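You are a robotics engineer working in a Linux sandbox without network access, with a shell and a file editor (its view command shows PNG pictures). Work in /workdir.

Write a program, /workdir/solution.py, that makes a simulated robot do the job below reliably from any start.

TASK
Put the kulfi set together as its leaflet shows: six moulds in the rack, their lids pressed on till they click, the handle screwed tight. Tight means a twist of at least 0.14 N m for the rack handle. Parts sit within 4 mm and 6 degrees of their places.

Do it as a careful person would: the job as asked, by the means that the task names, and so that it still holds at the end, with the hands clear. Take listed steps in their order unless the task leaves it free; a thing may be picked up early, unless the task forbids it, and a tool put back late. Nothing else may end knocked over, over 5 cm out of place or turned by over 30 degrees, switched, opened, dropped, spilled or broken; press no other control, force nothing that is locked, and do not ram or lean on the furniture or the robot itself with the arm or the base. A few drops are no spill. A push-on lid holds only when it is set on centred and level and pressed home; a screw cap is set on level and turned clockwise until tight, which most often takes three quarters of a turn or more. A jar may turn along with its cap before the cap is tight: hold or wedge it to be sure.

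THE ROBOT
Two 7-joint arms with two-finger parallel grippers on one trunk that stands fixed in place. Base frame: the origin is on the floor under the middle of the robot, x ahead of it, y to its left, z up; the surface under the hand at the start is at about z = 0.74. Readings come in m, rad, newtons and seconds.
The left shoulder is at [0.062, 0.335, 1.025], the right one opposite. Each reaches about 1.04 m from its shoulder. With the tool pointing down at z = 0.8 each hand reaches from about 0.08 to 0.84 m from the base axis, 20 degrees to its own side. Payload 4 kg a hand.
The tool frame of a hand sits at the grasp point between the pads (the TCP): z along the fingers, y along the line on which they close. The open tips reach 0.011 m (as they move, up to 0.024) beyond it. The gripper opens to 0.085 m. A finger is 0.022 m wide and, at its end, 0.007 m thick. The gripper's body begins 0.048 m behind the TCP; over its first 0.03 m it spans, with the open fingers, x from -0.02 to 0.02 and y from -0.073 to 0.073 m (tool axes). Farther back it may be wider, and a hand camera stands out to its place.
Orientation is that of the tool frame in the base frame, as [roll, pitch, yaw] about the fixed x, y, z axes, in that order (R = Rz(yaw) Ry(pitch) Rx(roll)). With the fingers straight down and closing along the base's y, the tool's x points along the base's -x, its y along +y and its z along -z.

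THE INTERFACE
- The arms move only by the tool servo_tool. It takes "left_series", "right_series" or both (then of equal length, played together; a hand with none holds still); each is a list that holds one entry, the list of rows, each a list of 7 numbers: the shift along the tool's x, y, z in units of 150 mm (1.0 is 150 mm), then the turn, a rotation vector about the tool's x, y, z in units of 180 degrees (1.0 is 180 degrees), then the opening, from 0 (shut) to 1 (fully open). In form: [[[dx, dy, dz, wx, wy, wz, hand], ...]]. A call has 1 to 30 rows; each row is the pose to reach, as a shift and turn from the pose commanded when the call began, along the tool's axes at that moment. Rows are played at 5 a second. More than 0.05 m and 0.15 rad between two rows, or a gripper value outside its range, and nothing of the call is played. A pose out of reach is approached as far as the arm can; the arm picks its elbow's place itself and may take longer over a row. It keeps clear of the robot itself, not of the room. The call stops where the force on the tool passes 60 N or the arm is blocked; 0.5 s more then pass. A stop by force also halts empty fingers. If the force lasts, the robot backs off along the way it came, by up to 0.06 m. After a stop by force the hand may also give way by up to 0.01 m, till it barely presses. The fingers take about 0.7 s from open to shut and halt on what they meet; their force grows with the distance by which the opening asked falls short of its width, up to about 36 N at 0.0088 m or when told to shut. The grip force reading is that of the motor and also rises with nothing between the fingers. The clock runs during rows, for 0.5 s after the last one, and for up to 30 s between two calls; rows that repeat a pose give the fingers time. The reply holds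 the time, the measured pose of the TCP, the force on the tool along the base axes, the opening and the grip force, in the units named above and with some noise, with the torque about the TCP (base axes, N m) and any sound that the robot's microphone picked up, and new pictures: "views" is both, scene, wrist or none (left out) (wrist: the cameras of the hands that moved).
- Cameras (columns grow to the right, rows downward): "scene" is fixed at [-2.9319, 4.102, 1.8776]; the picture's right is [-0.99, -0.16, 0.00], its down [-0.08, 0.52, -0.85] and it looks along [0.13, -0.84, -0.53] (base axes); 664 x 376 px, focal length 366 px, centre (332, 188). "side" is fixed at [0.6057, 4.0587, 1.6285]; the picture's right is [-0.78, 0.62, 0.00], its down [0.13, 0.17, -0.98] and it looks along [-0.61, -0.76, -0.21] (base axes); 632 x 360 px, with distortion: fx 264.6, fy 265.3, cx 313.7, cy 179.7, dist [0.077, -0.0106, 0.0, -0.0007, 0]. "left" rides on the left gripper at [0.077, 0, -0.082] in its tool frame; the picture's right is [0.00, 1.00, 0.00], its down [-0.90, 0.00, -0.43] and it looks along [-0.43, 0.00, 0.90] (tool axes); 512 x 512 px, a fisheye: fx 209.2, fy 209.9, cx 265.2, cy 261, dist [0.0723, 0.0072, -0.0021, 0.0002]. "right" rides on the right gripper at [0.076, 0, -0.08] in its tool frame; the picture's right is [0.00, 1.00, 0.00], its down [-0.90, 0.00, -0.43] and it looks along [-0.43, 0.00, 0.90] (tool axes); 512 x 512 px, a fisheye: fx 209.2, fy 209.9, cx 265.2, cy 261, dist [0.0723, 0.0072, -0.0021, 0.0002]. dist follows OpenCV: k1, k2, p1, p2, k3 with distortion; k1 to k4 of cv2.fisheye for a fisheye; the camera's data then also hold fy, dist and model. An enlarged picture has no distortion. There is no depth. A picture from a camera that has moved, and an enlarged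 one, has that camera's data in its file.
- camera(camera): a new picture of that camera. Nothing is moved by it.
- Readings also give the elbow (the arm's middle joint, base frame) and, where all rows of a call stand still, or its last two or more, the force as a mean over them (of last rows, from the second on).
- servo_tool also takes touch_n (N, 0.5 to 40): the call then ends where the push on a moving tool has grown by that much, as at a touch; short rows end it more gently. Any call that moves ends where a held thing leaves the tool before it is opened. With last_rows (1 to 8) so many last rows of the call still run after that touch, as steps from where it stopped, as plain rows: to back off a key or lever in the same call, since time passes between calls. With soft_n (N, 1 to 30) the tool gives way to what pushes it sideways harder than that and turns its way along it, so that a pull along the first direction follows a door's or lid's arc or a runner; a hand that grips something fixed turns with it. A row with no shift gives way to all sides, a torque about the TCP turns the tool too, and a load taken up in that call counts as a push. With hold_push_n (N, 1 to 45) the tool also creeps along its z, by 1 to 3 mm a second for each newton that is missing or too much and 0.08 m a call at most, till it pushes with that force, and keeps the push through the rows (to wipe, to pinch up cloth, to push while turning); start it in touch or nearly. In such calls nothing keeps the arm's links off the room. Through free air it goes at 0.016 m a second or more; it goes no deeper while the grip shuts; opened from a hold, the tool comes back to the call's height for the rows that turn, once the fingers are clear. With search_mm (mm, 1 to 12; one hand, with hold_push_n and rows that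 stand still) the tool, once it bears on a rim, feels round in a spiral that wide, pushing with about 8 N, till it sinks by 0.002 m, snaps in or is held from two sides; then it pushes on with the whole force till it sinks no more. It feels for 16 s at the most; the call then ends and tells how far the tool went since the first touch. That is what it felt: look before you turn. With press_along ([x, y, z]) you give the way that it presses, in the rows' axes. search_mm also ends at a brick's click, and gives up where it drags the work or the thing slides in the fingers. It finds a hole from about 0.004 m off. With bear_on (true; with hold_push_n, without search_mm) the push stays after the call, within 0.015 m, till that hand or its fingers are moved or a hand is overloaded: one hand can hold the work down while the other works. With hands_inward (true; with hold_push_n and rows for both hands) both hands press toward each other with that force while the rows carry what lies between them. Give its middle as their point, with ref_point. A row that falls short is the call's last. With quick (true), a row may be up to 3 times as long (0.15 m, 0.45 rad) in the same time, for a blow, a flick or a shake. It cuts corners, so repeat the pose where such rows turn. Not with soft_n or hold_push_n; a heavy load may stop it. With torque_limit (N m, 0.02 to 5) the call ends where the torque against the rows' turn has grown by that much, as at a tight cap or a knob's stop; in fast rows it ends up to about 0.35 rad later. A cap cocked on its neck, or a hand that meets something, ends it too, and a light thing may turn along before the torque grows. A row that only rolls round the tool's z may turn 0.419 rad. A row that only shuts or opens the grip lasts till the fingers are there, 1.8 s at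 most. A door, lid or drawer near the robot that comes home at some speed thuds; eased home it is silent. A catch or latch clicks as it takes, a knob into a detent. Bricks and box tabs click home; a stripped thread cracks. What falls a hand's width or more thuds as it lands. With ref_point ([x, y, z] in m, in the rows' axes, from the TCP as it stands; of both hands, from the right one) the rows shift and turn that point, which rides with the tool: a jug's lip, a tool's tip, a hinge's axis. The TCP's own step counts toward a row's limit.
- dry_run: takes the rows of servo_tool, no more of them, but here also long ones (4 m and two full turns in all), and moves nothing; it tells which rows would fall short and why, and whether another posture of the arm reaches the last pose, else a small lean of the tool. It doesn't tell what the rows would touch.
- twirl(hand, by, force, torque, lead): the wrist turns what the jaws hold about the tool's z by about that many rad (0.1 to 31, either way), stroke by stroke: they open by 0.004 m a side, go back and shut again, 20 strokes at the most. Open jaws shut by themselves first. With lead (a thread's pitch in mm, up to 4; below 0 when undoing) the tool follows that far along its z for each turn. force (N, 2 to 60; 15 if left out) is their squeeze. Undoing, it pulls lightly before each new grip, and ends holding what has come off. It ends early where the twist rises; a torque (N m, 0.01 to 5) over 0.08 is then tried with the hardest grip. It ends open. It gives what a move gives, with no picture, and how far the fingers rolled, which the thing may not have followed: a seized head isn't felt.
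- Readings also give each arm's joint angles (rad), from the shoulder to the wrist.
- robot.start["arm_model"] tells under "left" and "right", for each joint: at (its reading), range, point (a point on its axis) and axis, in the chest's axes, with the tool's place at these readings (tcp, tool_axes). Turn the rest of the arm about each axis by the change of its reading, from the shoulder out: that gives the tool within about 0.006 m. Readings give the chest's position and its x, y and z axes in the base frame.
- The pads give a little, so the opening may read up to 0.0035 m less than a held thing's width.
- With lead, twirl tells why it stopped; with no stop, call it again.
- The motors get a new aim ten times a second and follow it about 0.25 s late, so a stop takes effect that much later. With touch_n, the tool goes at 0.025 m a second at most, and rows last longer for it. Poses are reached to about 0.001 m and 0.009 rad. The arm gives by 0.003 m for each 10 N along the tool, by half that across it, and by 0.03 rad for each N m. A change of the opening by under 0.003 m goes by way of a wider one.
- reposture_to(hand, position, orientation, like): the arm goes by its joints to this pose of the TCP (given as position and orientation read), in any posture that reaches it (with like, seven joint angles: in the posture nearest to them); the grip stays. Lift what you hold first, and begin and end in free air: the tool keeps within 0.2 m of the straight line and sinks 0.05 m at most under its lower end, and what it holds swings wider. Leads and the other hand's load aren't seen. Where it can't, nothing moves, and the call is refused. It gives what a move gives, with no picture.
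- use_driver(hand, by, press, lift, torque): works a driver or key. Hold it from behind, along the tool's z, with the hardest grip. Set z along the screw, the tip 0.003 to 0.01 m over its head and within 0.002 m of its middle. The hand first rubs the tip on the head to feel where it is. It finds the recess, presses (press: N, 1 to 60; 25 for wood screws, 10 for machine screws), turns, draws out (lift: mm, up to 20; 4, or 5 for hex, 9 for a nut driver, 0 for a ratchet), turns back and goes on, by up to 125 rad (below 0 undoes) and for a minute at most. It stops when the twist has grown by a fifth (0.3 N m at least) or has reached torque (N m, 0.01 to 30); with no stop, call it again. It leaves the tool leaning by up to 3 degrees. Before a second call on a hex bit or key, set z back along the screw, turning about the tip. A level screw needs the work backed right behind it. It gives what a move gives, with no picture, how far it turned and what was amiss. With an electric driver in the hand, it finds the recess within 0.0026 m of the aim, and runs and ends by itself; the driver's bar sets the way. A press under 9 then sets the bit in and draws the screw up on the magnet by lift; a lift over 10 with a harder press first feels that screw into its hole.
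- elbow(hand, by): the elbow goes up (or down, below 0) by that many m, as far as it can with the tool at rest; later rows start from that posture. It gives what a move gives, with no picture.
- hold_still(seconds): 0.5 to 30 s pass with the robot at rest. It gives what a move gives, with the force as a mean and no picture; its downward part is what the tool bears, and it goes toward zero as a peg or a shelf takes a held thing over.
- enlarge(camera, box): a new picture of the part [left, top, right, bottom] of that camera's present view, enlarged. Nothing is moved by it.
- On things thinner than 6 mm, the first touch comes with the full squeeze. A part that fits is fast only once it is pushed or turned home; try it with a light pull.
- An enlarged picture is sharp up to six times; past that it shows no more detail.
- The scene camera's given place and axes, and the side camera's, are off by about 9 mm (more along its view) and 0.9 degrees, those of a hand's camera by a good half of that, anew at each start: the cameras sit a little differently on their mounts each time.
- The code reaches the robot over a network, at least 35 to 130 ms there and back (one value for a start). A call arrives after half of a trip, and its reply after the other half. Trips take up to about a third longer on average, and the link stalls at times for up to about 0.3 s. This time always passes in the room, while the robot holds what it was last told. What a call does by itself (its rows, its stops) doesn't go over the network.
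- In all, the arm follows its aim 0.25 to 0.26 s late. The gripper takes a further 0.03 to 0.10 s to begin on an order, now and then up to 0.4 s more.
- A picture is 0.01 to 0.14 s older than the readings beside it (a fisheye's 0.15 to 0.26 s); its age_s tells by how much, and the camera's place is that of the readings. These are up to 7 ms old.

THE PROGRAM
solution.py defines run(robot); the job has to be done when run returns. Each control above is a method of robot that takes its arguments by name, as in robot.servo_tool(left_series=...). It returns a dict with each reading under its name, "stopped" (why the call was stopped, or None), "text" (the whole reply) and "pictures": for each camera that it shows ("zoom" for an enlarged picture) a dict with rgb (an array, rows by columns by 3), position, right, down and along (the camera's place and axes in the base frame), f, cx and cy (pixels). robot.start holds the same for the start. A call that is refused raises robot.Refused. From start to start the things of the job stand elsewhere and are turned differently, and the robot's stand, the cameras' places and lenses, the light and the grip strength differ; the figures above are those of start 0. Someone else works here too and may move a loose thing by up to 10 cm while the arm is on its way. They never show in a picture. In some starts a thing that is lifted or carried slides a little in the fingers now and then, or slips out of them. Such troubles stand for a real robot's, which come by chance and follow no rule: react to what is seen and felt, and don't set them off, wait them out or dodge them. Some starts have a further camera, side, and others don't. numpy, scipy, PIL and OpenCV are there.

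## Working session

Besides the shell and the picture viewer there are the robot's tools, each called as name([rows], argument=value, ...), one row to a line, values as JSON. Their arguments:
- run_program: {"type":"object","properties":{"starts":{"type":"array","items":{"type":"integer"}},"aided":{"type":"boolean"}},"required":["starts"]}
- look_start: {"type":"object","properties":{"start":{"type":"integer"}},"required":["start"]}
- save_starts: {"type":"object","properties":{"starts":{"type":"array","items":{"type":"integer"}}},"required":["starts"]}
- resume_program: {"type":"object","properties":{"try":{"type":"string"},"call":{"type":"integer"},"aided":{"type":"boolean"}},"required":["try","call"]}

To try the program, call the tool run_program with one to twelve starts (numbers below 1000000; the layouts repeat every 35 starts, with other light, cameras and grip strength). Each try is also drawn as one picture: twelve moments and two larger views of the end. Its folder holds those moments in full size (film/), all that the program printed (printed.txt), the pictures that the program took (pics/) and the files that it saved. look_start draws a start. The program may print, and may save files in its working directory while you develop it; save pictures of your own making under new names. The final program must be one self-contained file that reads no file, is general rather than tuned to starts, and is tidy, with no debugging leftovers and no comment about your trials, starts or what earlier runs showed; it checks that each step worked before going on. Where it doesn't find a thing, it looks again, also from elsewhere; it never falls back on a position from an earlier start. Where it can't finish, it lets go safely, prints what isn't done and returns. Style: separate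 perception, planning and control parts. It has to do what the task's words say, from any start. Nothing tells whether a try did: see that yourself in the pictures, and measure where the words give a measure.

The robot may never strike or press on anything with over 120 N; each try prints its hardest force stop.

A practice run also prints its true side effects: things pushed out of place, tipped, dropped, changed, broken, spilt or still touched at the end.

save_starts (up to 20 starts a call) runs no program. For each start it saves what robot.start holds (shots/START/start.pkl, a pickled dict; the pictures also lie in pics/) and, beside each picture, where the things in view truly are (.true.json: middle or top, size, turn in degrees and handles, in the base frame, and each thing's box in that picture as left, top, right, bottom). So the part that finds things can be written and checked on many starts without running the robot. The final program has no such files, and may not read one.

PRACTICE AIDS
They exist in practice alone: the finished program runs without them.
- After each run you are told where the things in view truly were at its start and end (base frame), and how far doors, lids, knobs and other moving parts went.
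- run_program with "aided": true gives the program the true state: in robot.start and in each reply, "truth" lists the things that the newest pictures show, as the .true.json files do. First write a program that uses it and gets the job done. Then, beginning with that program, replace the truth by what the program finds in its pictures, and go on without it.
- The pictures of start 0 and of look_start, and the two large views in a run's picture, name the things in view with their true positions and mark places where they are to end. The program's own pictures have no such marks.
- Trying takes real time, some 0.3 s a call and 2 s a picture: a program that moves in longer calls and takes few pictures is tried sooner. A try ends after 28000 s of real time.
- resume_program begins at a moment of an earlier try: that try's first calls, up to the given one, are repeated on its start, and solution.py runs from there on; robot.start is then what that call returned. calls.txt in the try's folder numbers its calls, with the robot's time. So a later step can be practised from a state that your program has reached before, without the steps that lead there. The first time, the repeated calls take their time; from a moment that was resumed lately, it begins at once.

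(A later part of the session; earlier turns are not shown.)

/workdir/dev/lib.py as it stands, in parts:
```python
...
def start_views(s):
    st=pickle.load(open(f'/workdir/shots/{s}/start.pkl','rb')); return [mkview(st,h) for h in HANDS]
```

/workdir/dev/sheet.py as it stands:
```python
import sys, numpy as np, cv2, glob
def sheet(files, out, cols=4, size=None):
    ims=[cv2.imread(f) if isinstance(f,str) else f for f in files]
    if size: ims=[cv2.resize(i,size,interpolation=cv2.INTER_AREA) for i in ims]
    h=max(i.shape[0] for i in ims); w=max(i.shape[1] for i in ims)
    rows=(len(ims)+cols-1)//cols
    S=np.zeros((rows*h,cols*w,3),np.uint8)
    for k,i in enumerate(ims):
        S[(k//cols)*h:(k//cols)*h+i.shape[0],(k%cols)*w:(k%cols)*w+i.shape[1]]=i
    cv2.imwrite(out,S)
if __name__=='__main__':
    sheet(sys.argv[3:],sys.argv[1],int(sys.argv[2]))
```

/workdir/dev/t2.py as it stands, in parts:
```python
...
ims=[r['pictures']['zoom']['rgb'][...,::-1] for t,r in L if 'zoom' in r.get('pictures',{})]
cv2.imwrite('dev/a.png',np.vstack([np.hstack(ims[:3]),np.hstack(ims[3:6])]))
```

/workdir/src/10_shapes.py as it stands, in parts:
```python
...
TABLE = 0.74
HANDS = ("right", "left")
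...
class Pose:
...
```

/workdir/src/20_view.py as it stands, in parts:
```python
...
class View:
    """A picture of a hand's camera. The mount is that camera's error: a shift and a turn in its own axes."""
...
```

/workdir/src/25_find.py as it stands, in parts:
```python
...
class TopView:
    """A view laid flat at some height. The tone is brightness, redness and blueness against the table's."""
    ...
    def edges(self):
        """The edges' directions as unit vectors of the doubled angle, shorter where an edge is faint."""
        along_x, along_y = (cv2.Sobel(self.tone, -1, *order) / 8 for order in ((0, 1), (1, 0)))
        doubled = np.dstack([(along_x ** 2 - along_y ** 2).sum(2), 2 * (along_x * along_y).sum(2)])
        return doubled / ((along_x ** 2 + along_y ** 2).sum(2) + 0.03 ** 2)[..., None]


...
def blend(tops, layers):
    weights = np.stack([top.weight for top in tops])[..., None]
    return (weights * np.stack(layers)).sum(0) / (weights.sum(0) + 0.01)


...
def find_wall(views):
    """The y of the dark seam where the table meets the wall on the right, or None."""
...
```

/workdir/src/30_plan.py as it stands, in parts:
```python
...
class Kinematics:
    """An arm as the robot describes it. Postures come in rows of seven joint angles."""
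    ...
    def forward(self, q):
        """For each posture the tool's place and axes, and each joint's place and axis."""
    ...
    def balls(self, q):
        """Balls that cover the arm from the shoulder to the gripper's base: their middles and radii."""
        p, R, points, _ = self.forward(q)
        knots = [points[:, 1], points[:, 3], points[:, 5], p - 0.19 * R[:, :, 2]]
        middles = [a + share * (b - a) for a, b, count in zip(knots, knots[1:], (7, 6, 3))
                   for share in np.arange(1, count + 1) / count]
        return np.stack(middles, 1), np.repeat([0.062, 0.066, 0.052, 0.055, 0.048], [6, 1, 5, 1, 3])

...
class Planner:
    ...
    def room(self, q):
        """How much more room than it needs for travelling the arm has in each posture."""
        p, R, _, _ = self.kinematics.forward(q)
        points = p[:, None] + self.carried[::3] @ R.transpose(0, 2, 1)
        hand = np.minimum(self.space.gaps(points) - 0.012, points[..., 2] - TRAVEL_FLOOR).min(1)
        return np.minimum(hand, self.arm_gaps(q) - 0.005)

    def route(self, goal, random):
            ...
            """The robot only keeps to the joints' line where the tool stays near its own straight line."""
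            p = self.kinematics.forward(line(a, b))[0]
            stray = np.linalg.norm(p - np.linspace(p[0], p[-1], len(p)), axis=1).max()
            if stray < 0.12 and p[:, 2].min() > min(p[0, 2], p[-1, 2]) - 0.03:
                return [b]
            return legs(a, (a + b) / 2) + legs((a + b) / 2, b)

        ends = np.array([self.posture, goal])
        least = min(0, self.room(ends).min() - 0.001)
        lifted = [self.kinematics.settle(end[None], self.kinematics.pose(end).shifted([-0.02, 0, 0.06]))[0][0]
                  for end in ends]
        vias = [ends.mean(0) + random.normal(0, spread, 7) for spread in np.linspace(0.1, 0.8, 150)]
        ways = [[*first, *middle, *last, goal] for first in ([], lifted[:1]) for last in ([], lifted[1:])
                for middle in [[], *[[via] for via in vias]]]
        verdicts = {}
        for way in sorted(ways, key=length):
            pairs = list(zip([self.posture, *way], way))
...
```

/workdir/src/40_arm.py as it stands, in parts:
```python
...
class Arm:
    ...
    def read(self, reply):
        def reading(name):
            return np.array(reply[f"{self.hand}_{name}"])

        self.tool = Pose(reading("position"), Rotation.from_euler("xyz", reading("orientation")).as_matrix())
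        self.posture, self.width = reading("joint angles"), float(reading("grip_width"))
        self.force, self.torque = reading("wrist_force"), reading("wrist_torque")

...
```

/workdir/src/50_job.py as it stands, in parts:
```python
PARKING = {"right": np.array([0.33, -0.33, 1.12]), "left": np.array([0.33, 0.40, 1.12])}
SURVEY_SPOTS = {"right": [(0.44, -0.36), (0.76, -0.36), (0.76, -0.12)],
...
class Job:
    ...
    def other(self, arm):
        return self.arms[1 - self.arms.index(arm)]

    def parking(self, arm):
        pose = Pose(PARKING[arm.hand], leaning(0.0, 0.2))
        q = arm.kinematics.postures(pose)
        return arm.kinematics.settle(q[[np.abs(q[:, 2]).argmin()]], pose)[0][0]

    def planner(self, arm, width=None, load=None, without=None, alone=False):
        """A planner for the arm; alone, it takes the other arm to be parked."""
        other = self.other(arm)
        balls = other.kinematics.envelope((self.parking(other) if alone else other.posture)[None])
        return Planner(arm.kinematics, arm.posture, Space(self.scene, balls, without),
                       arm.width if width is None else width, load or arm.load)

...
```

run_program(starts=[0,1,3,7,8,10,12,19])

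```text
start 0: the program crashed; ended at 52 s after 15 calls; force stops 0; side effects: none; picture: runs/012_start0/film.png
truly, at the start (base frame, m): kulfi rack middle [0.646, -0.131, 0.773], turned -94.0 degrees; kulfi mould middle [0.506, 0.004, 0.752], turned 157.0 degrees; kulfi mould middle [0.57, -0.325, 0.752], turned -33.0 degrees; kulfi mould middle [0.602, 0.036, 0.752], turned 166.0 degrees; kulfi mould middle [0.664, -0.322, 0.752], turned -19.0 degrees; kulfi mould middle [0.683, 0.101, 0.752], turned 140.0 degrees; kulfi mould middle [0.74, -0.349, 0.752], turned -9.0 degrees; green mould lid middle [0.498, -0.087, 0.747], turned 172.0 degrees; yellow mould lid middle [0.458, -0.292, 0.747], turned 173.0 degrees; pink mould lid middle [0.443, 0.127, 0.747], turned 158.0 degrees; green mould lid middle [0.827, -0.231, 0.747], turned 144.0 degrees; yellow mould lid middle [0.655, 0.207, 0.747], turned -35.0 degrees; pink mould lid middle [0.868, -0.394, 0.747], turned 40.0 degrees; rack handle middle [0.867, -0.078, 0.783], turned 154.0 degrees
truly, at the end (base frame, m): kulfi rack middle [0.646, -0.131, 0.773], turned -94.0 degrees; kulfi mould middle [0.506, 0.004, 0.752], turned 157.0 degrees; kulfi mould middle [0.57, -0.325, 0.752], turned -33.0 degrees; kulfi mould middle [0.602, 0.036, 0.752], turned 166.0 degrees; kulfi mould middle [0.664, -0.322, 0.752], turned -19.0 degrees; kulfi mould middle [0.683, 0.101, 0.752], turned 140.0 degrees; kulfi mould middle [0.74, -0.349, 0.752], turned -9.0 degrees; green mould lid middle [0.498, -0.087, 0.747], turned 172.0 degrees; yellow mould lid middle [0.458, -0.292, 0.747], turned 173.0 degrees; pink mould lid middle [0.443, 0.127, 0.747], turned 158.0 degrees; green mould lid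 middle [0.827, -0.231, 0.747], turned 144.0 degrees; yellow mould lid middle [0.655, 0.207, 0.747], turned -35.0 degrees; pink mould lid middle [0.868, -0.394, 0.747], turned 40.0 degrees; rack handle middle [0.867, -0.078, 0.783], turned 154.0 degrees
right [  1.6523   1.6025 -12.8328 -10.1091  -2.0074  -7.0545] [ 0.6455 -0.1301  0.74  ] 0.8619731096540514
real 61 s, cpu 14 s
Traceback (most recent call last):
  File "solution.py", line 1085, in run
    try: _run(Proxy())
         ~~~~^^^^^^^^^
  File "solution.py", line 1057, in run
    job.calibrate(arm)
    ~~~~~~~~~~~~~^^^^^
  File "solution.py", line 1042, in calibrate
    self.go(arm, approach)
    ~~~~~~~^^^^^^^^^^^^^^^
  File "solution.py", line 1019, in go
    self.park(self.other(arm))
    ~~~~~~~~~^^^^^^^^^^^^^^^^^
  File "solution.py", line 1013, in park
    self.travel(arm, self.parking(arm))
    ~~~~~~~~~~~^^^^^^^^^^^^^^^^^^^^^^^^
  File "solution.py", line 1009, in travel
    arm.swing(leg)
    ~~~~~~~~~^^^^^
  File "solution.py", line 955, in swing
    raise Mishap(f"the {self.hand} arm was stopped on its way: {reply['stopped']}")
<run_path>.Mishap: the right arm was stopped on its way: stopped (right hand): the arm was blocked (upper arm on something outside); the commanded pose is now the measured one

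start 1: the program ran to its end; ended at 119 s after 47 calls; force stops 0; side effects: none; picture: runs/012_start1/film.png
truly, at the start (base frame, m): kulfi rack middle [0.574, -0.186, 0.773], turned -80.0 degrees; kulfi mould middle [0.519, -0.016, 0.752], turned 162.0 degrees; kulfi mould middle [0.51, -0.384, 0.752], turned -42.0 degrees; kulfi mould middle [0.726, -0.134, 0.752], turned 134.0 degrees; kulfi mould middle [0.604, -0.368, 0.752], turned -24.0 degrees; kulfi mould middle [0.607, -0.021, 0.752], turned 118.0 degrees; kulfi mould middle [0.732, -0.382, 0.752], turned -9.0 degrees; green mould lid middle [0.394, 0.056, 0.747], turned -120.0 degrees; yellow mould lid middle [0.643, -0.477, 0.747], turned 154.0 degrees; pink mould lid middle [0.533, 0.099, 0.747], turned -96.0 degrees; green mould lid middle [0.36, -0.459, 0.747], turned -118.0 degrees; yellow mould lid middle [0.696, 0.091, 0.747], turned 13.0 degrees; pink mould lid middle [0.751, -0.256, 0.747], turned -89.0 degrees; rack handle middle [0.657, 0.184, 0.783], turned 71.0 degrees; kulfi leaflet middle [0.917, -0.21, 0.873], turned -89.0 degrees; pan support middle [0.595, 0.33, 0.766], turned -90.0 degrees
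truly, at the end (base frame, m): kulfi rack middle [0.574, -0.186, 0.773], turned -80.0 degrees; kulfi mould middle [0.519, -0.016, 0.752], turned 162.0 degrees; kulfi mould middle [0.51, -0.384, 0.752], turned -42.0 degrees; kulfi mould middle [0.726, -0.134, 0.752], turned 134.0 degrees; kulfi mould middle [0.604, -0.368, 0.752], turned -24.0 degrees; kulfi mould middle [0.607, -0.021, 0.752], turned 118.0 degrees; kulfi mould middle [0.732, -0.382, 0.752], turned -9.0 degrees; green mould lid middle [0.394, 0.056, 0.747], turned -120.0 degrees; yellow mould lid middle [0.643, -0.477, 0.747], turned 154.0 degrees; pink mould lid middle [0.533, 0.099, 0.747], turned -96.0 degrees; green mould lid middle [0.36, -0.459, 0.747], turned -118.0 degrees; yellow mould lid middle [0.696, 0.091, 0.747], turned 13.0 degrees; pink mould lid middle [0.751, -0.256, 0.747], turned -89.0 degrees; rack handle middle [0.657, 0.184, 0.783], turned 71.0 degrees; kulfi leaflet middle [0.917, -0.21, 0.873], turned -89.0 degrees; crown cover middle [0.715, 0.205, 0.747], turned -90.0 degrees
right [-1.637   3.9284 -3.8219  5.6073 -2.9437 -2.7392] [ 0.5746 -0.1854  0.74  ] 0.8890265345093624
left [ 0.6763 -2.9961 -7.2333  2.1737  3.2155 -4.5706] [ 0.5745 -0.1854  0.74  ] 0.8640424238500433
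real 110 s, cpu 19 s

start 3: the program ran to its end; ended at 118 s after 49 calls; force stops 0; side effects: none; picture: runs/012_start3/film.png
truly, at the start (base frame, m): kulfi rack middle [0.618, -0.113, 0.773], turned -92.0 degrees; kulfi mould middle [0.424, -0.071, 0.752], turned 140.0 degrees; kulfi mould middle [0.524, -0.283, 0.752], turned -31.0 degrees; kulfi mould middle [0.551, 0.067, 0.752], turned 140.0 degrees; kulfi mould middle [0.619, -0.303, 0.752], turned -14.0 degrees; kulfi mould middle [0.708, 0.054, 0.752], turned 146.0 degrees; kulfi mould middle [0.696, -0.273, 0.752], turned -27.0 degrees; green mould lid middle [0.803, 0.072, 0.747], turned 7.0 degrees; yellow mould lid middle [0.436, -0.326, 0.747], turned -86.0 degrees; pink mould lid middle [0.698, 0.173, 0.747], turned 103.0 degrees; green mould lid middle [0.748, -0.407, 0.747], turned 63.0 degrees; yellow mould lid middle [0.803, 0.182, 0.747], turned -27.0 degrees; pink mould lid middle [0.764, -0.281, 0.747], turned -24.0 degrees; rack handle middle [0.784, -0.085, 0.783], turned 53.0 degrees
truly, at the end (base frame, m): kulfi rack middle [0.618, -0.113, 0.773], turned -92.0 degrees; kulfi mould middle [0.424, -0.071, 0.752], turned 140.0 degrees; kulfi mould middle [0.524, -0.283, 0.752], turned -31.0 degrees; kulfi mould middle [0.551, 0.067, 0.752], turned 140.0 degrees; kulfi mould middle [0.619, -0.303, 0.752], turned -14.0 degrees; kulfi mould middle [0.708, 0.054, 0.752], turned 146.0 degrees; kulfi mould middle [0.696, -0.273, 0.752], turned -27.0 degrees; green mould lid middle [0.803, 0.072, 0.747], turned 7.0 degrees; yellow mould lid middle [0.436, -0.326, 0.747], turned -86.0 degrees; pink mould lid middle [0.698, 0.173, 0.747], turned 103.0 degrees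; green mould lid middle [0.748, -0.407, 0.747], turned 63.0 degrees; yellow mould lid middle [0.803, 0.182, 0.747], turned -27.0 degrees; pink mould lid middle [0.764, -0.281, 0.747], turned -24.0 degrees; rack handle middle [0.784, -0.085, 0.783], turned 53.0 degrees; kulfi leaflet middle [0.95, -0.149, 0.873], turned -90.0 degrees; crown cover middle [0.715, 0.255, 0.747], turned -90.0 degrees
right [  0.2199   0.7747 -11.7009  -3.3375 -10.2499   6.1328] [ 0.6182 -0.1125  0.74  ] 0.8838745040806245
left [-0.9444  2.8893 -2.928  -0.1495  6.3815 -0.6627] [ 0.6182 -0.1127  0.74  ] 0.8698629299212257
real 116 s, cpu 17 s

start 7: the program crashed; ended at 55 s after 18 calls; force stops 0; side effects: none; picture: runs/012_start7/film.png
truly, at the start (base frame, m): kulfi rack middle [0.65, -0.143, 0.773], turned -89.0 degrees; kulfi mould middle [0.518, 0.047, 0.752], turned -174.0 degrees; kulfi mould middle [0.516, -0.238, 0.752], turned -26.0 degrees; kulfi mould middle [0.611, 0.087, 0.752], turned 142.0 degrees; kulfi mould middle [0.582, -0.316, 0.752], turned -18.0 degrees; kulfi mould middle [0.779, 0.041, 0.752], turned 132.0 degrees; kulfi mould middle [0.787, -0.212, 0.752], turned -37.0 degrees; green mould lid middle [0.527, 0.139, 0.747], turned 113.0 degrees; yellow mould lid middle [0.771, -0.319, 0.747], turned -23.0 degrees; pink mould lid middle [0.755, 0.169, 0.747], turned -164.0 degrees; green mould lid middle [0.354, -0.14, 0.747], turned -133.0 degrees; yellow mould lid middle [0.479, -0.104, 0.747], turned -68.0 degrees; pink mould lid middle [0.767, -0.402, 0.747], turned 126.0 degrees; rack handle middle [0.436, -0.18, 0.783], turned -59.0 degrees; crown cover middle [0.715, 0.255, 0.747], turned -90.0 degrees; pan support middle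 [0.595, 0.38, 0.766], turned -90.0 degrees
truly, at the end (base frame, m): kulfi rack middle [0.65, -0.143, 0.773], turned -89.0 degrees; kulfi mould middle [0.518, 0.047, 0.752], turned -174.0 degrees; kulfi mould middle [0.516, -0.238, 0.752], turned -26.0 degrees; kulfi mould middle [0.611, 0.087, 0.752], turned 142.0 degrees; kulfi mould middle [0.582, -0.316, 0.752], turned -18.0 degrees; kulfi mould middle [0.779, 0.041, 0.752], turned 132.0 degrees; kulfi mould middle [0.787, -0.212, 0.752], turned -37.0 degrees; green mould lid middle [0.527, 0.139, 0.747], turned 113.0 degrees; yellow mould lid middle [0.771, -0.319, 0.747], turned -23.0 degrees; pink mould lid middle [0.755, 0.169, 0.747], turned -164.0 degrees; green mould lid middle [0.354, -0.14, 0.747], turned -133.0 degrees; yellow mould lid middle [0.479, -0.104, 0.747], turned -68.0 degrees; pink mould lid middle [0.767, -0.402, 0.747], turned 126.0 degrees; rack handle middle [0.436, -0.18, 0.783], turned -59.0 degrees; pan support middle [0.595, 0.38, 0.766], turned -90.0 degrees
right [ -2.31     0.3772  -4.7832 -10.222    3.0788   0.4333] [ 0.6503 -0.1433  0.74  ] 0.8575098605218018
real 67 s, cpu 12 s
Traceback (most recent call last):
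  File "solution.py", line 1085, in run
    try: _run(Proxy())
         ~~~~^^^^^^^^^
  File "solution.py", line 1057, in run
    job.calibrate(arm)
    ~~~~~~~~~~~~~^^^^^
  File "solution.py", line 1042, in calibrate
    self.go(arm, approach)
    ~~~~~~~^^^^^^^^^^^^^^^
  File "solution.py", line 1019, in go
    self.park(self.other(arm))
    ~~~~~~~~~^^^^^^^^^^^^^^^^^
  File "solution.py", line 1013, in park
    self.travel(arm, self.parking(arm))
    ~~~~~~~~~~~^^^^^^^^^^^^^^^^^^^^^^^^
  File "solution.py", line 1009, in travel
    arm.swing(leg)
    ~~~~~~~~~^^^^^
  File "solution.py", line 955, in swing
    raise Mishap(f"the {self.hand} arm was stopped on its way: {reply['stopped']}")
<run_path>.Mishap: the right arm was stopped on its way: stopped (right hand): the arm was blocked (upper arm on something outside); the commanded pose is now the measured one

start 8: the program ran to its end; ended at 132 s after 46 calls; force stops 0; side effects: none; picture: runs/012_start8/film.png
truly, at the start (base frame, m): kulfi rack middle [0.43, -0.163, 0.773], turned -1.0 degrees; kulfi mould middle [0.501, -0.007, 0.752], turned 168.0 degrees; kulfi mould middle [0.521, -0.357, 0.752], turned -47.0 degrees; kulfi mould middle [0.602, 0.028, 0.752], turned 145.0 degrees; kulfi mould middle [0.744, -0.232, 0.752], turned -39.0 degrees; kulfi mould middle [0.645, -0.088, 0.752], turned 153.0 degrees; kulfi mould middle [0.639, -0.287, 0.752], turned -33.0 degrees; green mould lid middle [0.362, 0.068, 0.747], turned 2.0 degrees; yellow mould lid middle [0.674, -0.454, 0.747], turned -175.0 degrees; pink mould lid middle [0.82, -0.091, 0.747], turned -112.0 degrees; green mould lid middle [0.564, -0.163, 0.747], turned -175.0 degrees; yellow mould lid middle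 [0.777, 0.115, 0.747], turned 175.0 degrees; pink mould lid middle [0.639, -0.382, 0.747], turned -142.0 degrees; rack handle middle [0.751, -0.128, 0.783], turned 157.0 degrees; pan support middle [0.595, 0.33, 0.766], turned -90.0 degrees; crown cover middle [0.715, 0.205, 0.747], turned -90.0 degrees
truly, at the end (base frame, m): kulfi rack middle [0.43, -0.163, 0.773], turned -1.0 degrees; kulfi mould middle [0.501, -0.007, 0.752], turned 168.0 degrees; kulfi mould middle [0.521, -0.357, 0.752], turned -47.0 degrees; kulfi mould middle [0.602, 0.028, 0.752], turned 145.0 degrees; kulfi mould middle [0.744, -0.232, 0.752], turned -39.0 degrees; kulfi mould middle [0.645, -0.088, 0.752], turned 153.0 degrees; kulfi mould middle [0.639, -0.287, 0.752], turned -33.0 degrees; green mould lid middle [0.362, 0.068, 0.747], turned 2.0 degrees; yellow mould lid middle [0.674, -0.454, 0.747], turned -175.0 degrees; pink mould lid middle [0.82, -0.091, 0.747], turned -112.0 degrees; green mould lid middle [0.564, -0.163, 0.747], turned -175.0 degrees; yellow mould lid middle [0.777, 0.115, 0.747], turned 175.0 degrees; pink mould lid middle [0.639, -0.382, 0.747], turned -142.0 degrees; rack handle middle [0.751, -0.128, 0.783], turned 157.0 degrees; kulfi leaflet middle [0.968, -0.203, 0.873], turned -90.0 degrees; crown cover middle [0.715, 0.205, 0.747], turned -90.0 degrees
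right [ 0.4064 -3.97    7.2906 10.2708  1.864   7.9027] [ 0.43   -0.1634  0.74  ] 0.8999431610736385
left [ 2.4981 -0.8086  3.175  -4.4402 -3.5504  3.1852] [ 0.4302 -0.1632  0.74  ] 0.8544211941136652
real 117 s, cpu 19 s

start 10: the program ran to its end; ended at 121 s after 49 calls; force stops 0; side effects: none; picture: runs/012_start10/film.png
truly, at the start (base frame, m): kulfi rack middle [0.719, -0.122, 0.773], turned -79.0 degrees; kulfi mould middle [0.638, 0.072, 0.752], turned 157.0 degrees; kulfi mould middle [0.519, -0.252, 0.752], turned -38.0 degrees; kulfi mould middle [0.701, 0.043, 0.752], turned 161.0 degrees; kulfi mould middle [0.649, -0.296, 0.752], turned -29.0 degrees; kulfi mould middle [0.799, 0.079, 0.752], turned 144.0 degrees; kulfi mould middle [0.741, -0.296, 0.752], turned 9.0 degrees; green mould lid middle [0.542, 0.041, 0.747], turned -60.0 degrees; yellow mould lid middle [0.893, -0.411, 0.747], turned -68.0 degrees; pink mould lid middle [0.641, 0.185, 0.747], turned 129.0 degrees; green mould lid middle [0.507, -0.049, 0.747], turned -132.0 degrees; yellow mould lid middle [0.534, 0.145, 0.747], turned 34.0 degrees; pink mould lid middle [0.564, -0.427, 0.747], turned 14.0 degrees; rack handle middle [0.858, -0.164, 0.783], turned -19.0 degrees; pan support middle [0.695, 0.38, 0.766], turned -90.0 degrees; crown cover middle [0.815, 0.255, 0.747], turned -90.0 degrees
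truly, at the end (base frame, m): kulfi rack middle [0.719, -0.122, 0.773], turned -79.0 degrees; kulfi mould middle [0.638, 0.072, 0.752], turned 157.0 degrees; kulfi mould middle [0.519, -0.252, 0.752], turned -38.0 degrees; kulfi mould middle [0.701, 0.043, 0.752], turned 161.0 degrees; kulfi mould middle [0.649, -0.296, 0.752], turned -29.0 degrees; kulfi mould middle [0.799, 0.079, 0.752], turned 144.0 degrees; kulfi mould middle [0.741, -0.296, 0.752], turned 9.0 degrees; green mould lid middle [0.542, 0.041, 0.747], turned -60.0 degrees; yellow mould lid middle [0.893, -0.411, 0.747], turned -68.0 degrees; pink mould lid middle [0.641, 0.185, 0.747], turned 129.0 degrees; green mould lid middle [0.507, -0.049, 0.747], turned -132.0 degrees; yellow mould lid middle [0.534, 0.145, 0.747], turned 34.0 degrees; pink mould lid middle [0.564, -0.427, 0.747], turned 14.0 degrees; rack handle middle [0.858, -0.164, 0.783], turned -19.0 degrees; kulfi leaflet middle [1.026, -0.079, 0.873], turned -91.0 degrees; crown cover middle [0.815, 0.255, 0.747], turned -90.0 degrees
right [ -0.0415  -1.1153  -0.3504  -8.218  -10.8915  -8.5197] [ 0.7192 -0.1221  0.74  ] 0.8645207652393251
left [-1.5009 -0.334   3.8114 -4.9828  4.9095  4.8993] [ 0.719  -0.1223  0.74  ] 0.86771891558965
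real 107 s, cpu 18 s

start 12: the program ran to its end; ended at 130 s after 49 calls; force stops 0; side effects: none; picture: runs/012_start12/film.png
truly, at the start (base frame, m): kulfi rack middle [0.621, -0.242, 0.773], turned -97.0 degrees; kulfi mould middle [0.513, -0.051, 0.752], turned 161.0 degrees; kulfi mould middle [0.496, -0.43, 0.752], turned -71.0 degrees; kulfi mould middle [0.622, -0.025, 0.752], turned 153.0 degrees; kulfi mould middle [0.61, -0.412, 0.752], turned -32.0 degrees; kulfi mould middle [0.797, -0.163, 0.752], turned 122.0 degrees; kulfi mould middle [0.715, -0.411, 0.752], turned -28.0 degrees; green mould lid middle [0.351, 0.115, 0.747], turned 158.0 degrees; yellow mould lid middle [0.821, -0.402, 0.747], turned 92.0 degrees; pink mould lid middle [0.375, -0.15, 0.747], turned -5.0 degrees; green mould lid middle [0.552, -0.538, 0.747], turned -85.0 degrees; yellow mould lid middle [0.705, 0.082, 0.747], turned 27.0 degrees; pink mould lid middle [0.763, -0.513, 0.747], turned -16.0 degrees; rack handle middle [0.486, -0.197, 0.783], turned -149.0 degrees; crown cover middle [0.715, 0.155, 0.747], turned -90.0 degrees; pan support middle [0.595, 0.28, 0.766], turned -90.0 degrees
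truly, at the end (base frame, m): kulfi rack middle [0.621, -0.242, 0.773], turned -97.0 degrees; kulfi mould middle [0.513, -0.051, 0.752], turned 161.0 degrees; kulfi mould middle [0.496, -0.43, 0.752], turned -71.0 degrees; kulfi mould middle [0.622, -0.025, 0.752], turned 153.0 degrees; kulfi mould middle [0.61, -0.412, 0.752], turned -32.0 degrees; kulfi mould middle [0.797, -0.163, 0.752], turned 122.0 degrees; kulfi mould middle [0.715, -0.411, 0.752], turned -28.0 degrees; green mould lid middle [0.351, 0.115, 0.747], turned 158.0 degrees; yellow mould lid middle [0.821, -0.402, 0.747], turned 92.0 degrees; pink mould lid middle [0.375, -0.15, 0.747], turned -5.0 degrees; green mould lid middle [0.552, -0.538, 0.747], turned -85.0 degrees; yellow mould lid middle [0.705, 0.082, 0.747], turned 27.0 degrees; pink mould lid middle [0.763, -0.513, 0.747], turned -16.0 degrees; rack handle middle [0.486, -0.197, 0.783], turned -149.0 degrees; kulfi leaflet middle [0.971, -0.215, 0.873], turned -92.0 degrees; crown cover middle [0.715, 0.155, 0.747], turned -90.0 degrees
right [-0.0184  5.0598  3.4007  5.4498  6.8175  1.6515] [ 0.6207 -0.2422  0.74  ] 0.8449975910901403
left [-0.0316 -0.3177  2.4892  1.8565  5.3179 -3.8679] [ 0.621  -0.2424  0.74  ] 0.864924638396873
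real 111 s, cpu 17 s

start 19: the program ran to its end; ended at 194 s after 70 calls; force stops 0; side effects: none; picture: runs/012_start19/film.png
truly, at the start (base frame, m): kulfi rack middle [0.751, -0.116, 0.773], turned -85.0 degrees; kulfi mould middle [0.581, 0.069, 0.752], turned 177.0 degrees; kulfi mould middle [0.618, -0.241, 0.752], turned -26.0 degrees; kulfi mould middle [0.678, 0.04, 0.752], turned 153.0 degrees; kulfi mould middle [0.69, -0.287, 0.752], turned -20.0 degrees; kulfi mould middle [0.752, 0.102, 0.752], turned 159.0 degrees; kulfi mould middle [0.762, -0.303, 0.752], turned -18.0 degrees; green mould lid middle [0.66, 0.14, 0.747], turned -173.0 degrees; yellow mould lid middle [0.667, -0.398, 0.747], turned -142.0 degrees; pink mould lid middle [0.819, 0.142, 0.747], turned 155.0 degrees; green mould lid middle [0.531, -0.194, 0.747], turned 108.0 degrees; yellow mould lid middle [0.565, 0.17, 0.747], turned -60.0 degrees; pink mould lid middle [0.578, -0.431, 0.747], turned 103.0 degrees; rack handle middle [0.528, -0.012, 0.783], turned -9.0 degrees; pan support middle [0.695, 0.38, 0.766], turned -90.0 degrees; crown cover middle [0.815, 0.255, 0.747], turned -90.0 degrees
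truly, at the end (base frame, m): kulfi rack middle [0.751, -0.116, 0.773], turned -85.0 degrees; kulfi mould middle [0.581, 0.069, 0.752], turned 177.0 degrees; kulfi mould middle [0.618, -0.241, 0.752], turned -26.0 degrees; kulfi mould middle [0.678, 0.04, 0.752], turned 153.0 degrees; kulfi mould middle [0.69, -0.287, 0.752], turned -20.0 degrees; kulfi mould middle [0.752, 0.102, 0.752], turned 159.0 degrees; kulfi mould middle [0.762, -0.303, 0.752], turned -18.0 degrees; green mould lid middle [0.66, 0.14, 0.747], turned -173.0 degrees; yellow mould lid middle [0.667, -0.398, 0.747], turned -142.0 degrees; pink mould lid middle [0.819, 0.142, 0.747], turned 155.0 degrees; green mould lid middle [0.531, -0.194, 0.747], turned 108.0 degrees; yellow mould lid middle [0.565, 0.17, 0.747], turned -60.0 degrees; pink mould lid middle [0.578, -0.431, 0.747], turned 103.0 degrees; rack handle middle [0.528, -0.012, 0.783], turned -9.0 degrees; kulfi leaflet middle [1.006, -0.11, 0.873], turned -89.0 degrees; crown cover middle [0.815, 0.255, 0.747], turned -90.0 degrees
right [ 1.5674 -2.3711  8.6355  4.9313  4.3785 -0.7467] [ 0.7514 -0.1153  0.74  ] 0.864201727180054
left [ 1.7611 -0.8175 -9.2832 -0.8573 12.5442 13.6758] [ 0.7513 -0.1152  0.74  ] 0.8762372920646044
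real 184 s, cpu 33 s
```

```bash
cd /workdir; tail -n 4 runs/012*/printed.txt | cut -c1-150
```

```text
==> runs/012_start0/printed.txt <==
    ~~~~~~~~~^^^^^
  File "solution.py", line 955, in swing
    raise Mishap(f"the {self.hand} arm was stopped on its way: {reply['stopped']}")
<run_path>.Mishap: the right arm was stopped on its way: stopped (right hand): the arm was blocked (upper arm on something outside); the commanded pos

==> runs/012_start1/printed.txt <==
right [-1.637   3.9284 -3.8219  5.6073 -2.9437 -2.7392] [ 0.5746 -0.1854  0.74  ] 0.8890265345093624
left [ 0.6763 -2.9961 -7.2333  2.1737  3.2155 -4.5706] [ 0.5745 -0.1854  0.74  ] 0.8640424238500433
real 110 s, cpu 19 s

==> runs/012_start10/printed.txt <==
right [ -0.0415  -1.1153  -0.3504  -8.218  -10.8915  -8.5197] [ 0.7192 -0.1221  0.74  ] 0.8645207652393251
left [-1.5009 -0.334   3.8114 -4.9828  4.9095  4.8993] [ 0.719  -0.1223  0.74  ] 0.86771891558965
real 107 s, cpu 18 s

==> runs/012_start12/printed.txt <==
right [-0.0184  5.0598  3.4007  5.4498  6.8175  1.6515] [ 0.6207 -0.2422  0.74  ] 0.8449975910901403
left [-0.0316 -0.3177  2.4892  1.8565  5.3179 -3.8679] [ 0.621  -0.2424  0.74  ] 0.864924638396873
real 111 s, cpu 17 s

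==> runs/012_start19/printed.txt <==
right [ 1.5674 -2.3711  8.6355  4.9313  4.3785 -0.7467] [ 0.7514 -0.1153  0.74  ] 0.864201727180054
left [ 1.7611 -0.8175 -9.2832 -0.8573 12.5442 13.6758] [ 0.7513 -0.1152  0.74  ] 0.8762372920646044
real 184 s, cpu 33 s

==> runs/012_start3/printed.txt <==
right [  0.2199   0.7747 -11.7009  -3.3375 -10.2499   6.1328] [ 0.6182 -0.1125  0.74  ] 0.8838745040806245
left [-0.9444  2.8893 -2.928  -0.1495  6.3815 -0.6627] [ 0.6182 -0.1127  0.74  ] 0.8698629299212257
real 116 s, cpu 17 s

==> runs/012_start7/printed.txt <==
    ~~~~~~~~~^^^^^
  File "solution.py", line 955, in swing
    raise Mishap(f"the {self.hand} arm was stopped on its way: {reply['stopped']}")
<run_path>.Mishap: the right arm was stopped on its way: stopped (right hand): the arm was blocked (upper arm on something outside); the commanded pos

==> runs/012_start8/printed.txt <==
right [ 0.4064 -3.97    7.2906 10.2708  1.864   7.9027] [ 0.43   -0.1634  0.74  ] 0.8999431610736385
left [ 2.4981 -0.8086  3.175  -4.4402 -3.5504  3.1852] [ 0.4302 -0.1632  0.74  ] 0.8544211941136652
real 117 s, cpu 19 s
```

```bash
cd /workdir && cat >> dev/lib.py <<'E'
def load_log(d):
    import glob
    d=d if os.path.isdir(d) else glob.glob(f'/workdir/runs/{d}')[0]
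    L=pickle.load(open(d+'/log.pkl','rb'))
    for n,a,r in L:
        if isinstance(r,dict):
            for p in (r.get('pictures') or {}).values(): p['rgb']=cv2.imdecode(np.frombuffer(p['rgb'],np.uint8),1)
    return L
def load_survey(d):
    V,M,w=pickle.load(open(glob.glob(f'/workdir/runs/{d}')[0]+'/survey.pkl','rb'))
    L=load_log(d); hands=[a['camera'] for n,a,r in L if n=='camera'][-len(V):]
    return [View(p,M[HANDS.index(h)],Pose(tp,tR),wd) for (p,tp,tR,wd),h in zip(V,hands)],w
E
cat > dev/t1.py <<'E'
from lib import *
for s in (0,7,3,10):
    L=load_log(f'012_start{s}'); st=L[0][2]; K=Kinematics(st['arm_model']['right'],np.array(st['chest position']))
    print(s,find_wall(start_views(s)))
    for n,a,r in L:
        if n=='reposture_to' and a['hand']=='right':
            q=np.array(r['right_joint angles']); print('  ',np.round(a['like'],2),q.round(2) if r['stopped'] else '',K.forward(q[None])[2][0,3],r['right_elbow'])
print(K.forward(np.zeros((1,7)))[2])
E
python dev/t1.py
```

```text
0 -0.48999999999999977
   [ 0.62  0.66  0.21  1.36  0.11  0.99 -1.74]  [ 0.2734 -0.1828  1.3563] [0.2714, -0.184, 1.3568]
   [ 0.23  0.34 -0.38  1.9   0.76  0.59 -0.43]  [ 0.1946 -0.2994  1.4223] [0.1918, -0.3, 1.4209]
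   [ 0.24  0.8  -0.18  0.85  0.13  1.51 -0.38]  [ 0.3541 -0.264   1.3185] [0.3541, -0.2667, 1.3169]
   [ 0.52  0.8   0.53  0.88 -0.37  1.53 -2.39]  [ 0.3298 -0.1892  1.3154] [0.3288, -0.1877, 1.314]
   [-0.36  0.53 -0.79  1.25 -0.06  1.53 -1.63]  [ 0.2501 -0.4031  1.3931] [0.249, -0.403, 1.3928]
   [-1.5   0.59 -2.29  1.83  0.58  1.58 -0.81] [-0.51  0.52 -0.96  1.34  0.01  1.53 -1.48] [ 0.2364 -0.4374  1.3915] [0.2359, -0.4365, 1.3937]
7 -0.48799999999999977
   [ 0.02  0.67 -0.21  1.35 -0.08  0.96  1.61]  [ 0.3197 -0.3293  1.356 ] [0.3178, -0.3286, 1.3548]
   [ 0.21  0.52 -0.29  1.8  -0.73  0.18  1.23]  [ 0.2647 -0.2956  1.391 ] [0.2675, -0.2948, 1.3908]
   [ 0.4   0.37 -0.36  2.25 -1.38 -0.61  0.85]  [ 0.1959 -0.2742  1.4192] [0.197, -0.273, 1.4168]
   [ 0.4   0.59 -0.08  1.52 -0.75  0.47  0.38]  [ 0.2793 -0.246   1.3741] [0.2789, -0.2462, 1.3749]
   [ 0.38  0.82  0.17  0.79 -0.13  1.54 -0.08]  [ 0.3472 -0.2193  1.3119] [0.3467, -0.2209, 1.3103]
   [-0.01  0.77  0.19  1.11 -0.66  1.41  1.18]  [ 0.3537 -0.3443  1.326 ] [0.3563, -0.3445, 1.3283]
   [-0.63  0.52 -0.95  1.36 -0.2   1.47  0.15] [-0.44  0.54 -0.64  1.31 -0.34  1.45  0.41] [ 0.2512 -0.4268  1.387 ] [0.2511, -0.4274, 1.3884]
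3 -0.48199999999999976
   [ 0.06  0.6  -0.23  1.48 -0.07  0.89  1.55]  [ 0.2988 -0.3247  1.3713] [0.2993, -0.3236, 1.3711]
   [ 0.62  0.26  0.45  2.02 -0.63  0.46  0.12]  [ 0.1545 -0.2762  1.4314] [0.1548, -0.2764, 1.432]
   [ 0.45  0.74  0.19  0.94 -0.13  1.47  0.22]  [ 0.3188 -0.2097  1.3341] [0.318, -0.2098, 1.3332]
   [ 0.05  0.68  0.21  1.28 -0.67  1.33  1.21]  [ 0.3276 -0.321   1.3495] [0.3274, -0.3214, 1.349]
   [ 1.62  0.58  2.47  1.87 -0.51  1.61  0.86]  [ 0.0681 -0.0928  1.3727] [0.0696, -0.0908, 1.3715]
   [ 1.18  0.07  1.14  2.21  0.13  0.69 -0.67]  [ 0.0814 -0.3033  1.4443] [0.0797, -0.3017, 1.4442]
   [ 0.15  0.75  0.19  1.1   0.01  1.08 -0.55]  [ 0.3444 -0.2919  1.3327] [0.346, -0.291, 1.3298]
   [ 0.43  0.8   0.18  1.   -0.05  1.1  -0.3 ]  [ 0.3376 -0.2106  1.3178] [0.3376, -0.2087, 1.3166]
10 -0.48599999999999977
   [ 0.08  0.83 -0.18  1.02 -0.07  1.12  1.58]  [ 0.3706 -0.31    1.3078] [0.3701, -0.3097, 1.309]
   [ 0.24  0.65 -0.24  1.53 -0.76  0.29  0.95]  [ 0.3082 -0.2779  1.3605] [0.3077, -0.2779, 1.3595]
   [ 0.39  0.47 -0.29  2.05 -1.45 -0.55  0.33]  [ 0.2313 -0.2606  1.4028] [0.2312, -0.2596, 1.404]
   [ 0.01  0.71  0.22  1.68 -1.26  0.91  1.4 ]  [ 0.3358 -0.3342  1.3425] [0.3368, -0.3347, 1.3415]
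   [ 0.69  0.84  0.53  1.07 -0.21  1.14 -0.1 ]  [ 0.3068 -0.1323  1.3023] [0.3075, -0.1314, 1.3022]
   [ 1.62  0.58  2.47  1.87 -0.51  1.61  0.86]  [ 0.0662 -0.0921  1.3722] [0.064, -0.0898, 1.3718]
   [ 1.18  0.07  1.14  2.21  0.13  0.69 -0.67]  [ 0.0816 -0.3032  1.4443] [0.0841, -0.3042, 1.4442]
   [ 0.15  0.75  0.19  1.1   0.01  1.08 -0.55]  [ 0.3449 -0.2905  1.3318] [0.3459, -0.2894, 1.3323]
   [ 0.43  0.8   0.18  1.   -0.05  1.1  -0.3 ]  [ 0.3376 -0.2113  1.3178] [0.3338, -0.2117, 1.3212]
[[[ 0.0598 -0.33    0.8964]
  [ 0.0598 -0.3353  1.0248]
  [ 0.0598 -0.3417  1.2352]
  [ 0.0598 -0.3354  1.4456]
  [ 0.0598 -0.329   1.654 ]
  [ 0.0598 -0.3288  1.76  ]
  [ 0.0598 -0.3287  1.9275]]]
```

```bash
cd /workdir && python - <<'E'
s=open('src/50_job.py').read()
s=s.replace('''PARKING = {"right": np.array([0.33, -0.33, 1.12]), "left": np.array([0.33, 0.40, 1.12])}''','''PARKED = {"right": np.array([0, -0.15, 0, 1.9, 0, 1.3, 0]), "left": np.array([0.3, -0.15, 0, 1.9, 0, 1.3, 0])}''')
a=s.index('    def parking('); b=s.index('    def planner(')
s=s[:a]+s[b:]
s=s.replace('self.parking(other)','PARKED[other.hand]').replace('self.parking(arm)','PARKED[arm.hand]')
open('src/50_job.py','w').write(s)
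s=open('src/30_plan.py').read()
s=s.replace("np.repeat([0.062, 0.066, 0.052, 0.055, 0.048], [6, 1, 5, 1, 3])","np.repeat([0.07, 0.08, 0.054, 0.06, 0.048], [6, 1, 5, 1, 3])")
s=s.replace("least = min(0, self.room(ends).min() - 0.001)","least = min(0, *(np.maximum(self.room(ends), [-1, -0.012]) - 0.001))")
open('src/30_plan.py','w').write(s)
E
cat > dev/v1.py <<'E'
from lib import *
ims=[]
for s in (10,8):
    V,w=load_survey(f'012_start{s}')
    tops=[TopView(v,TABLE+0.012) for v in V]
    tone=blend(tops,[t.tone for t in tops]); E=blend(tops,[t.edges() for t in tops])
    L,rg,by=np.moveaxis(tone,2,0)
    im=(np.exp(np.dstack([L+by*2/3,L-by/3-rg/2,L-by/3+rg/2]))*150).clip(0,255).astype(np.uint8)[::-1,::-1]
    e=(np.linalg.norm(E,axis=2)*255).astype(np.uint8)[::-1,::-1]
    ims.append(np.hstack([im,np.dstack([e]*3),cv2.resize(V[2].picture['rgb'][...,::-1],(460,460))]))
cv2.imwrite('dev/a.png',np.vstack(ims))
E
python dev/v1.py
```

```text
(no output)
```

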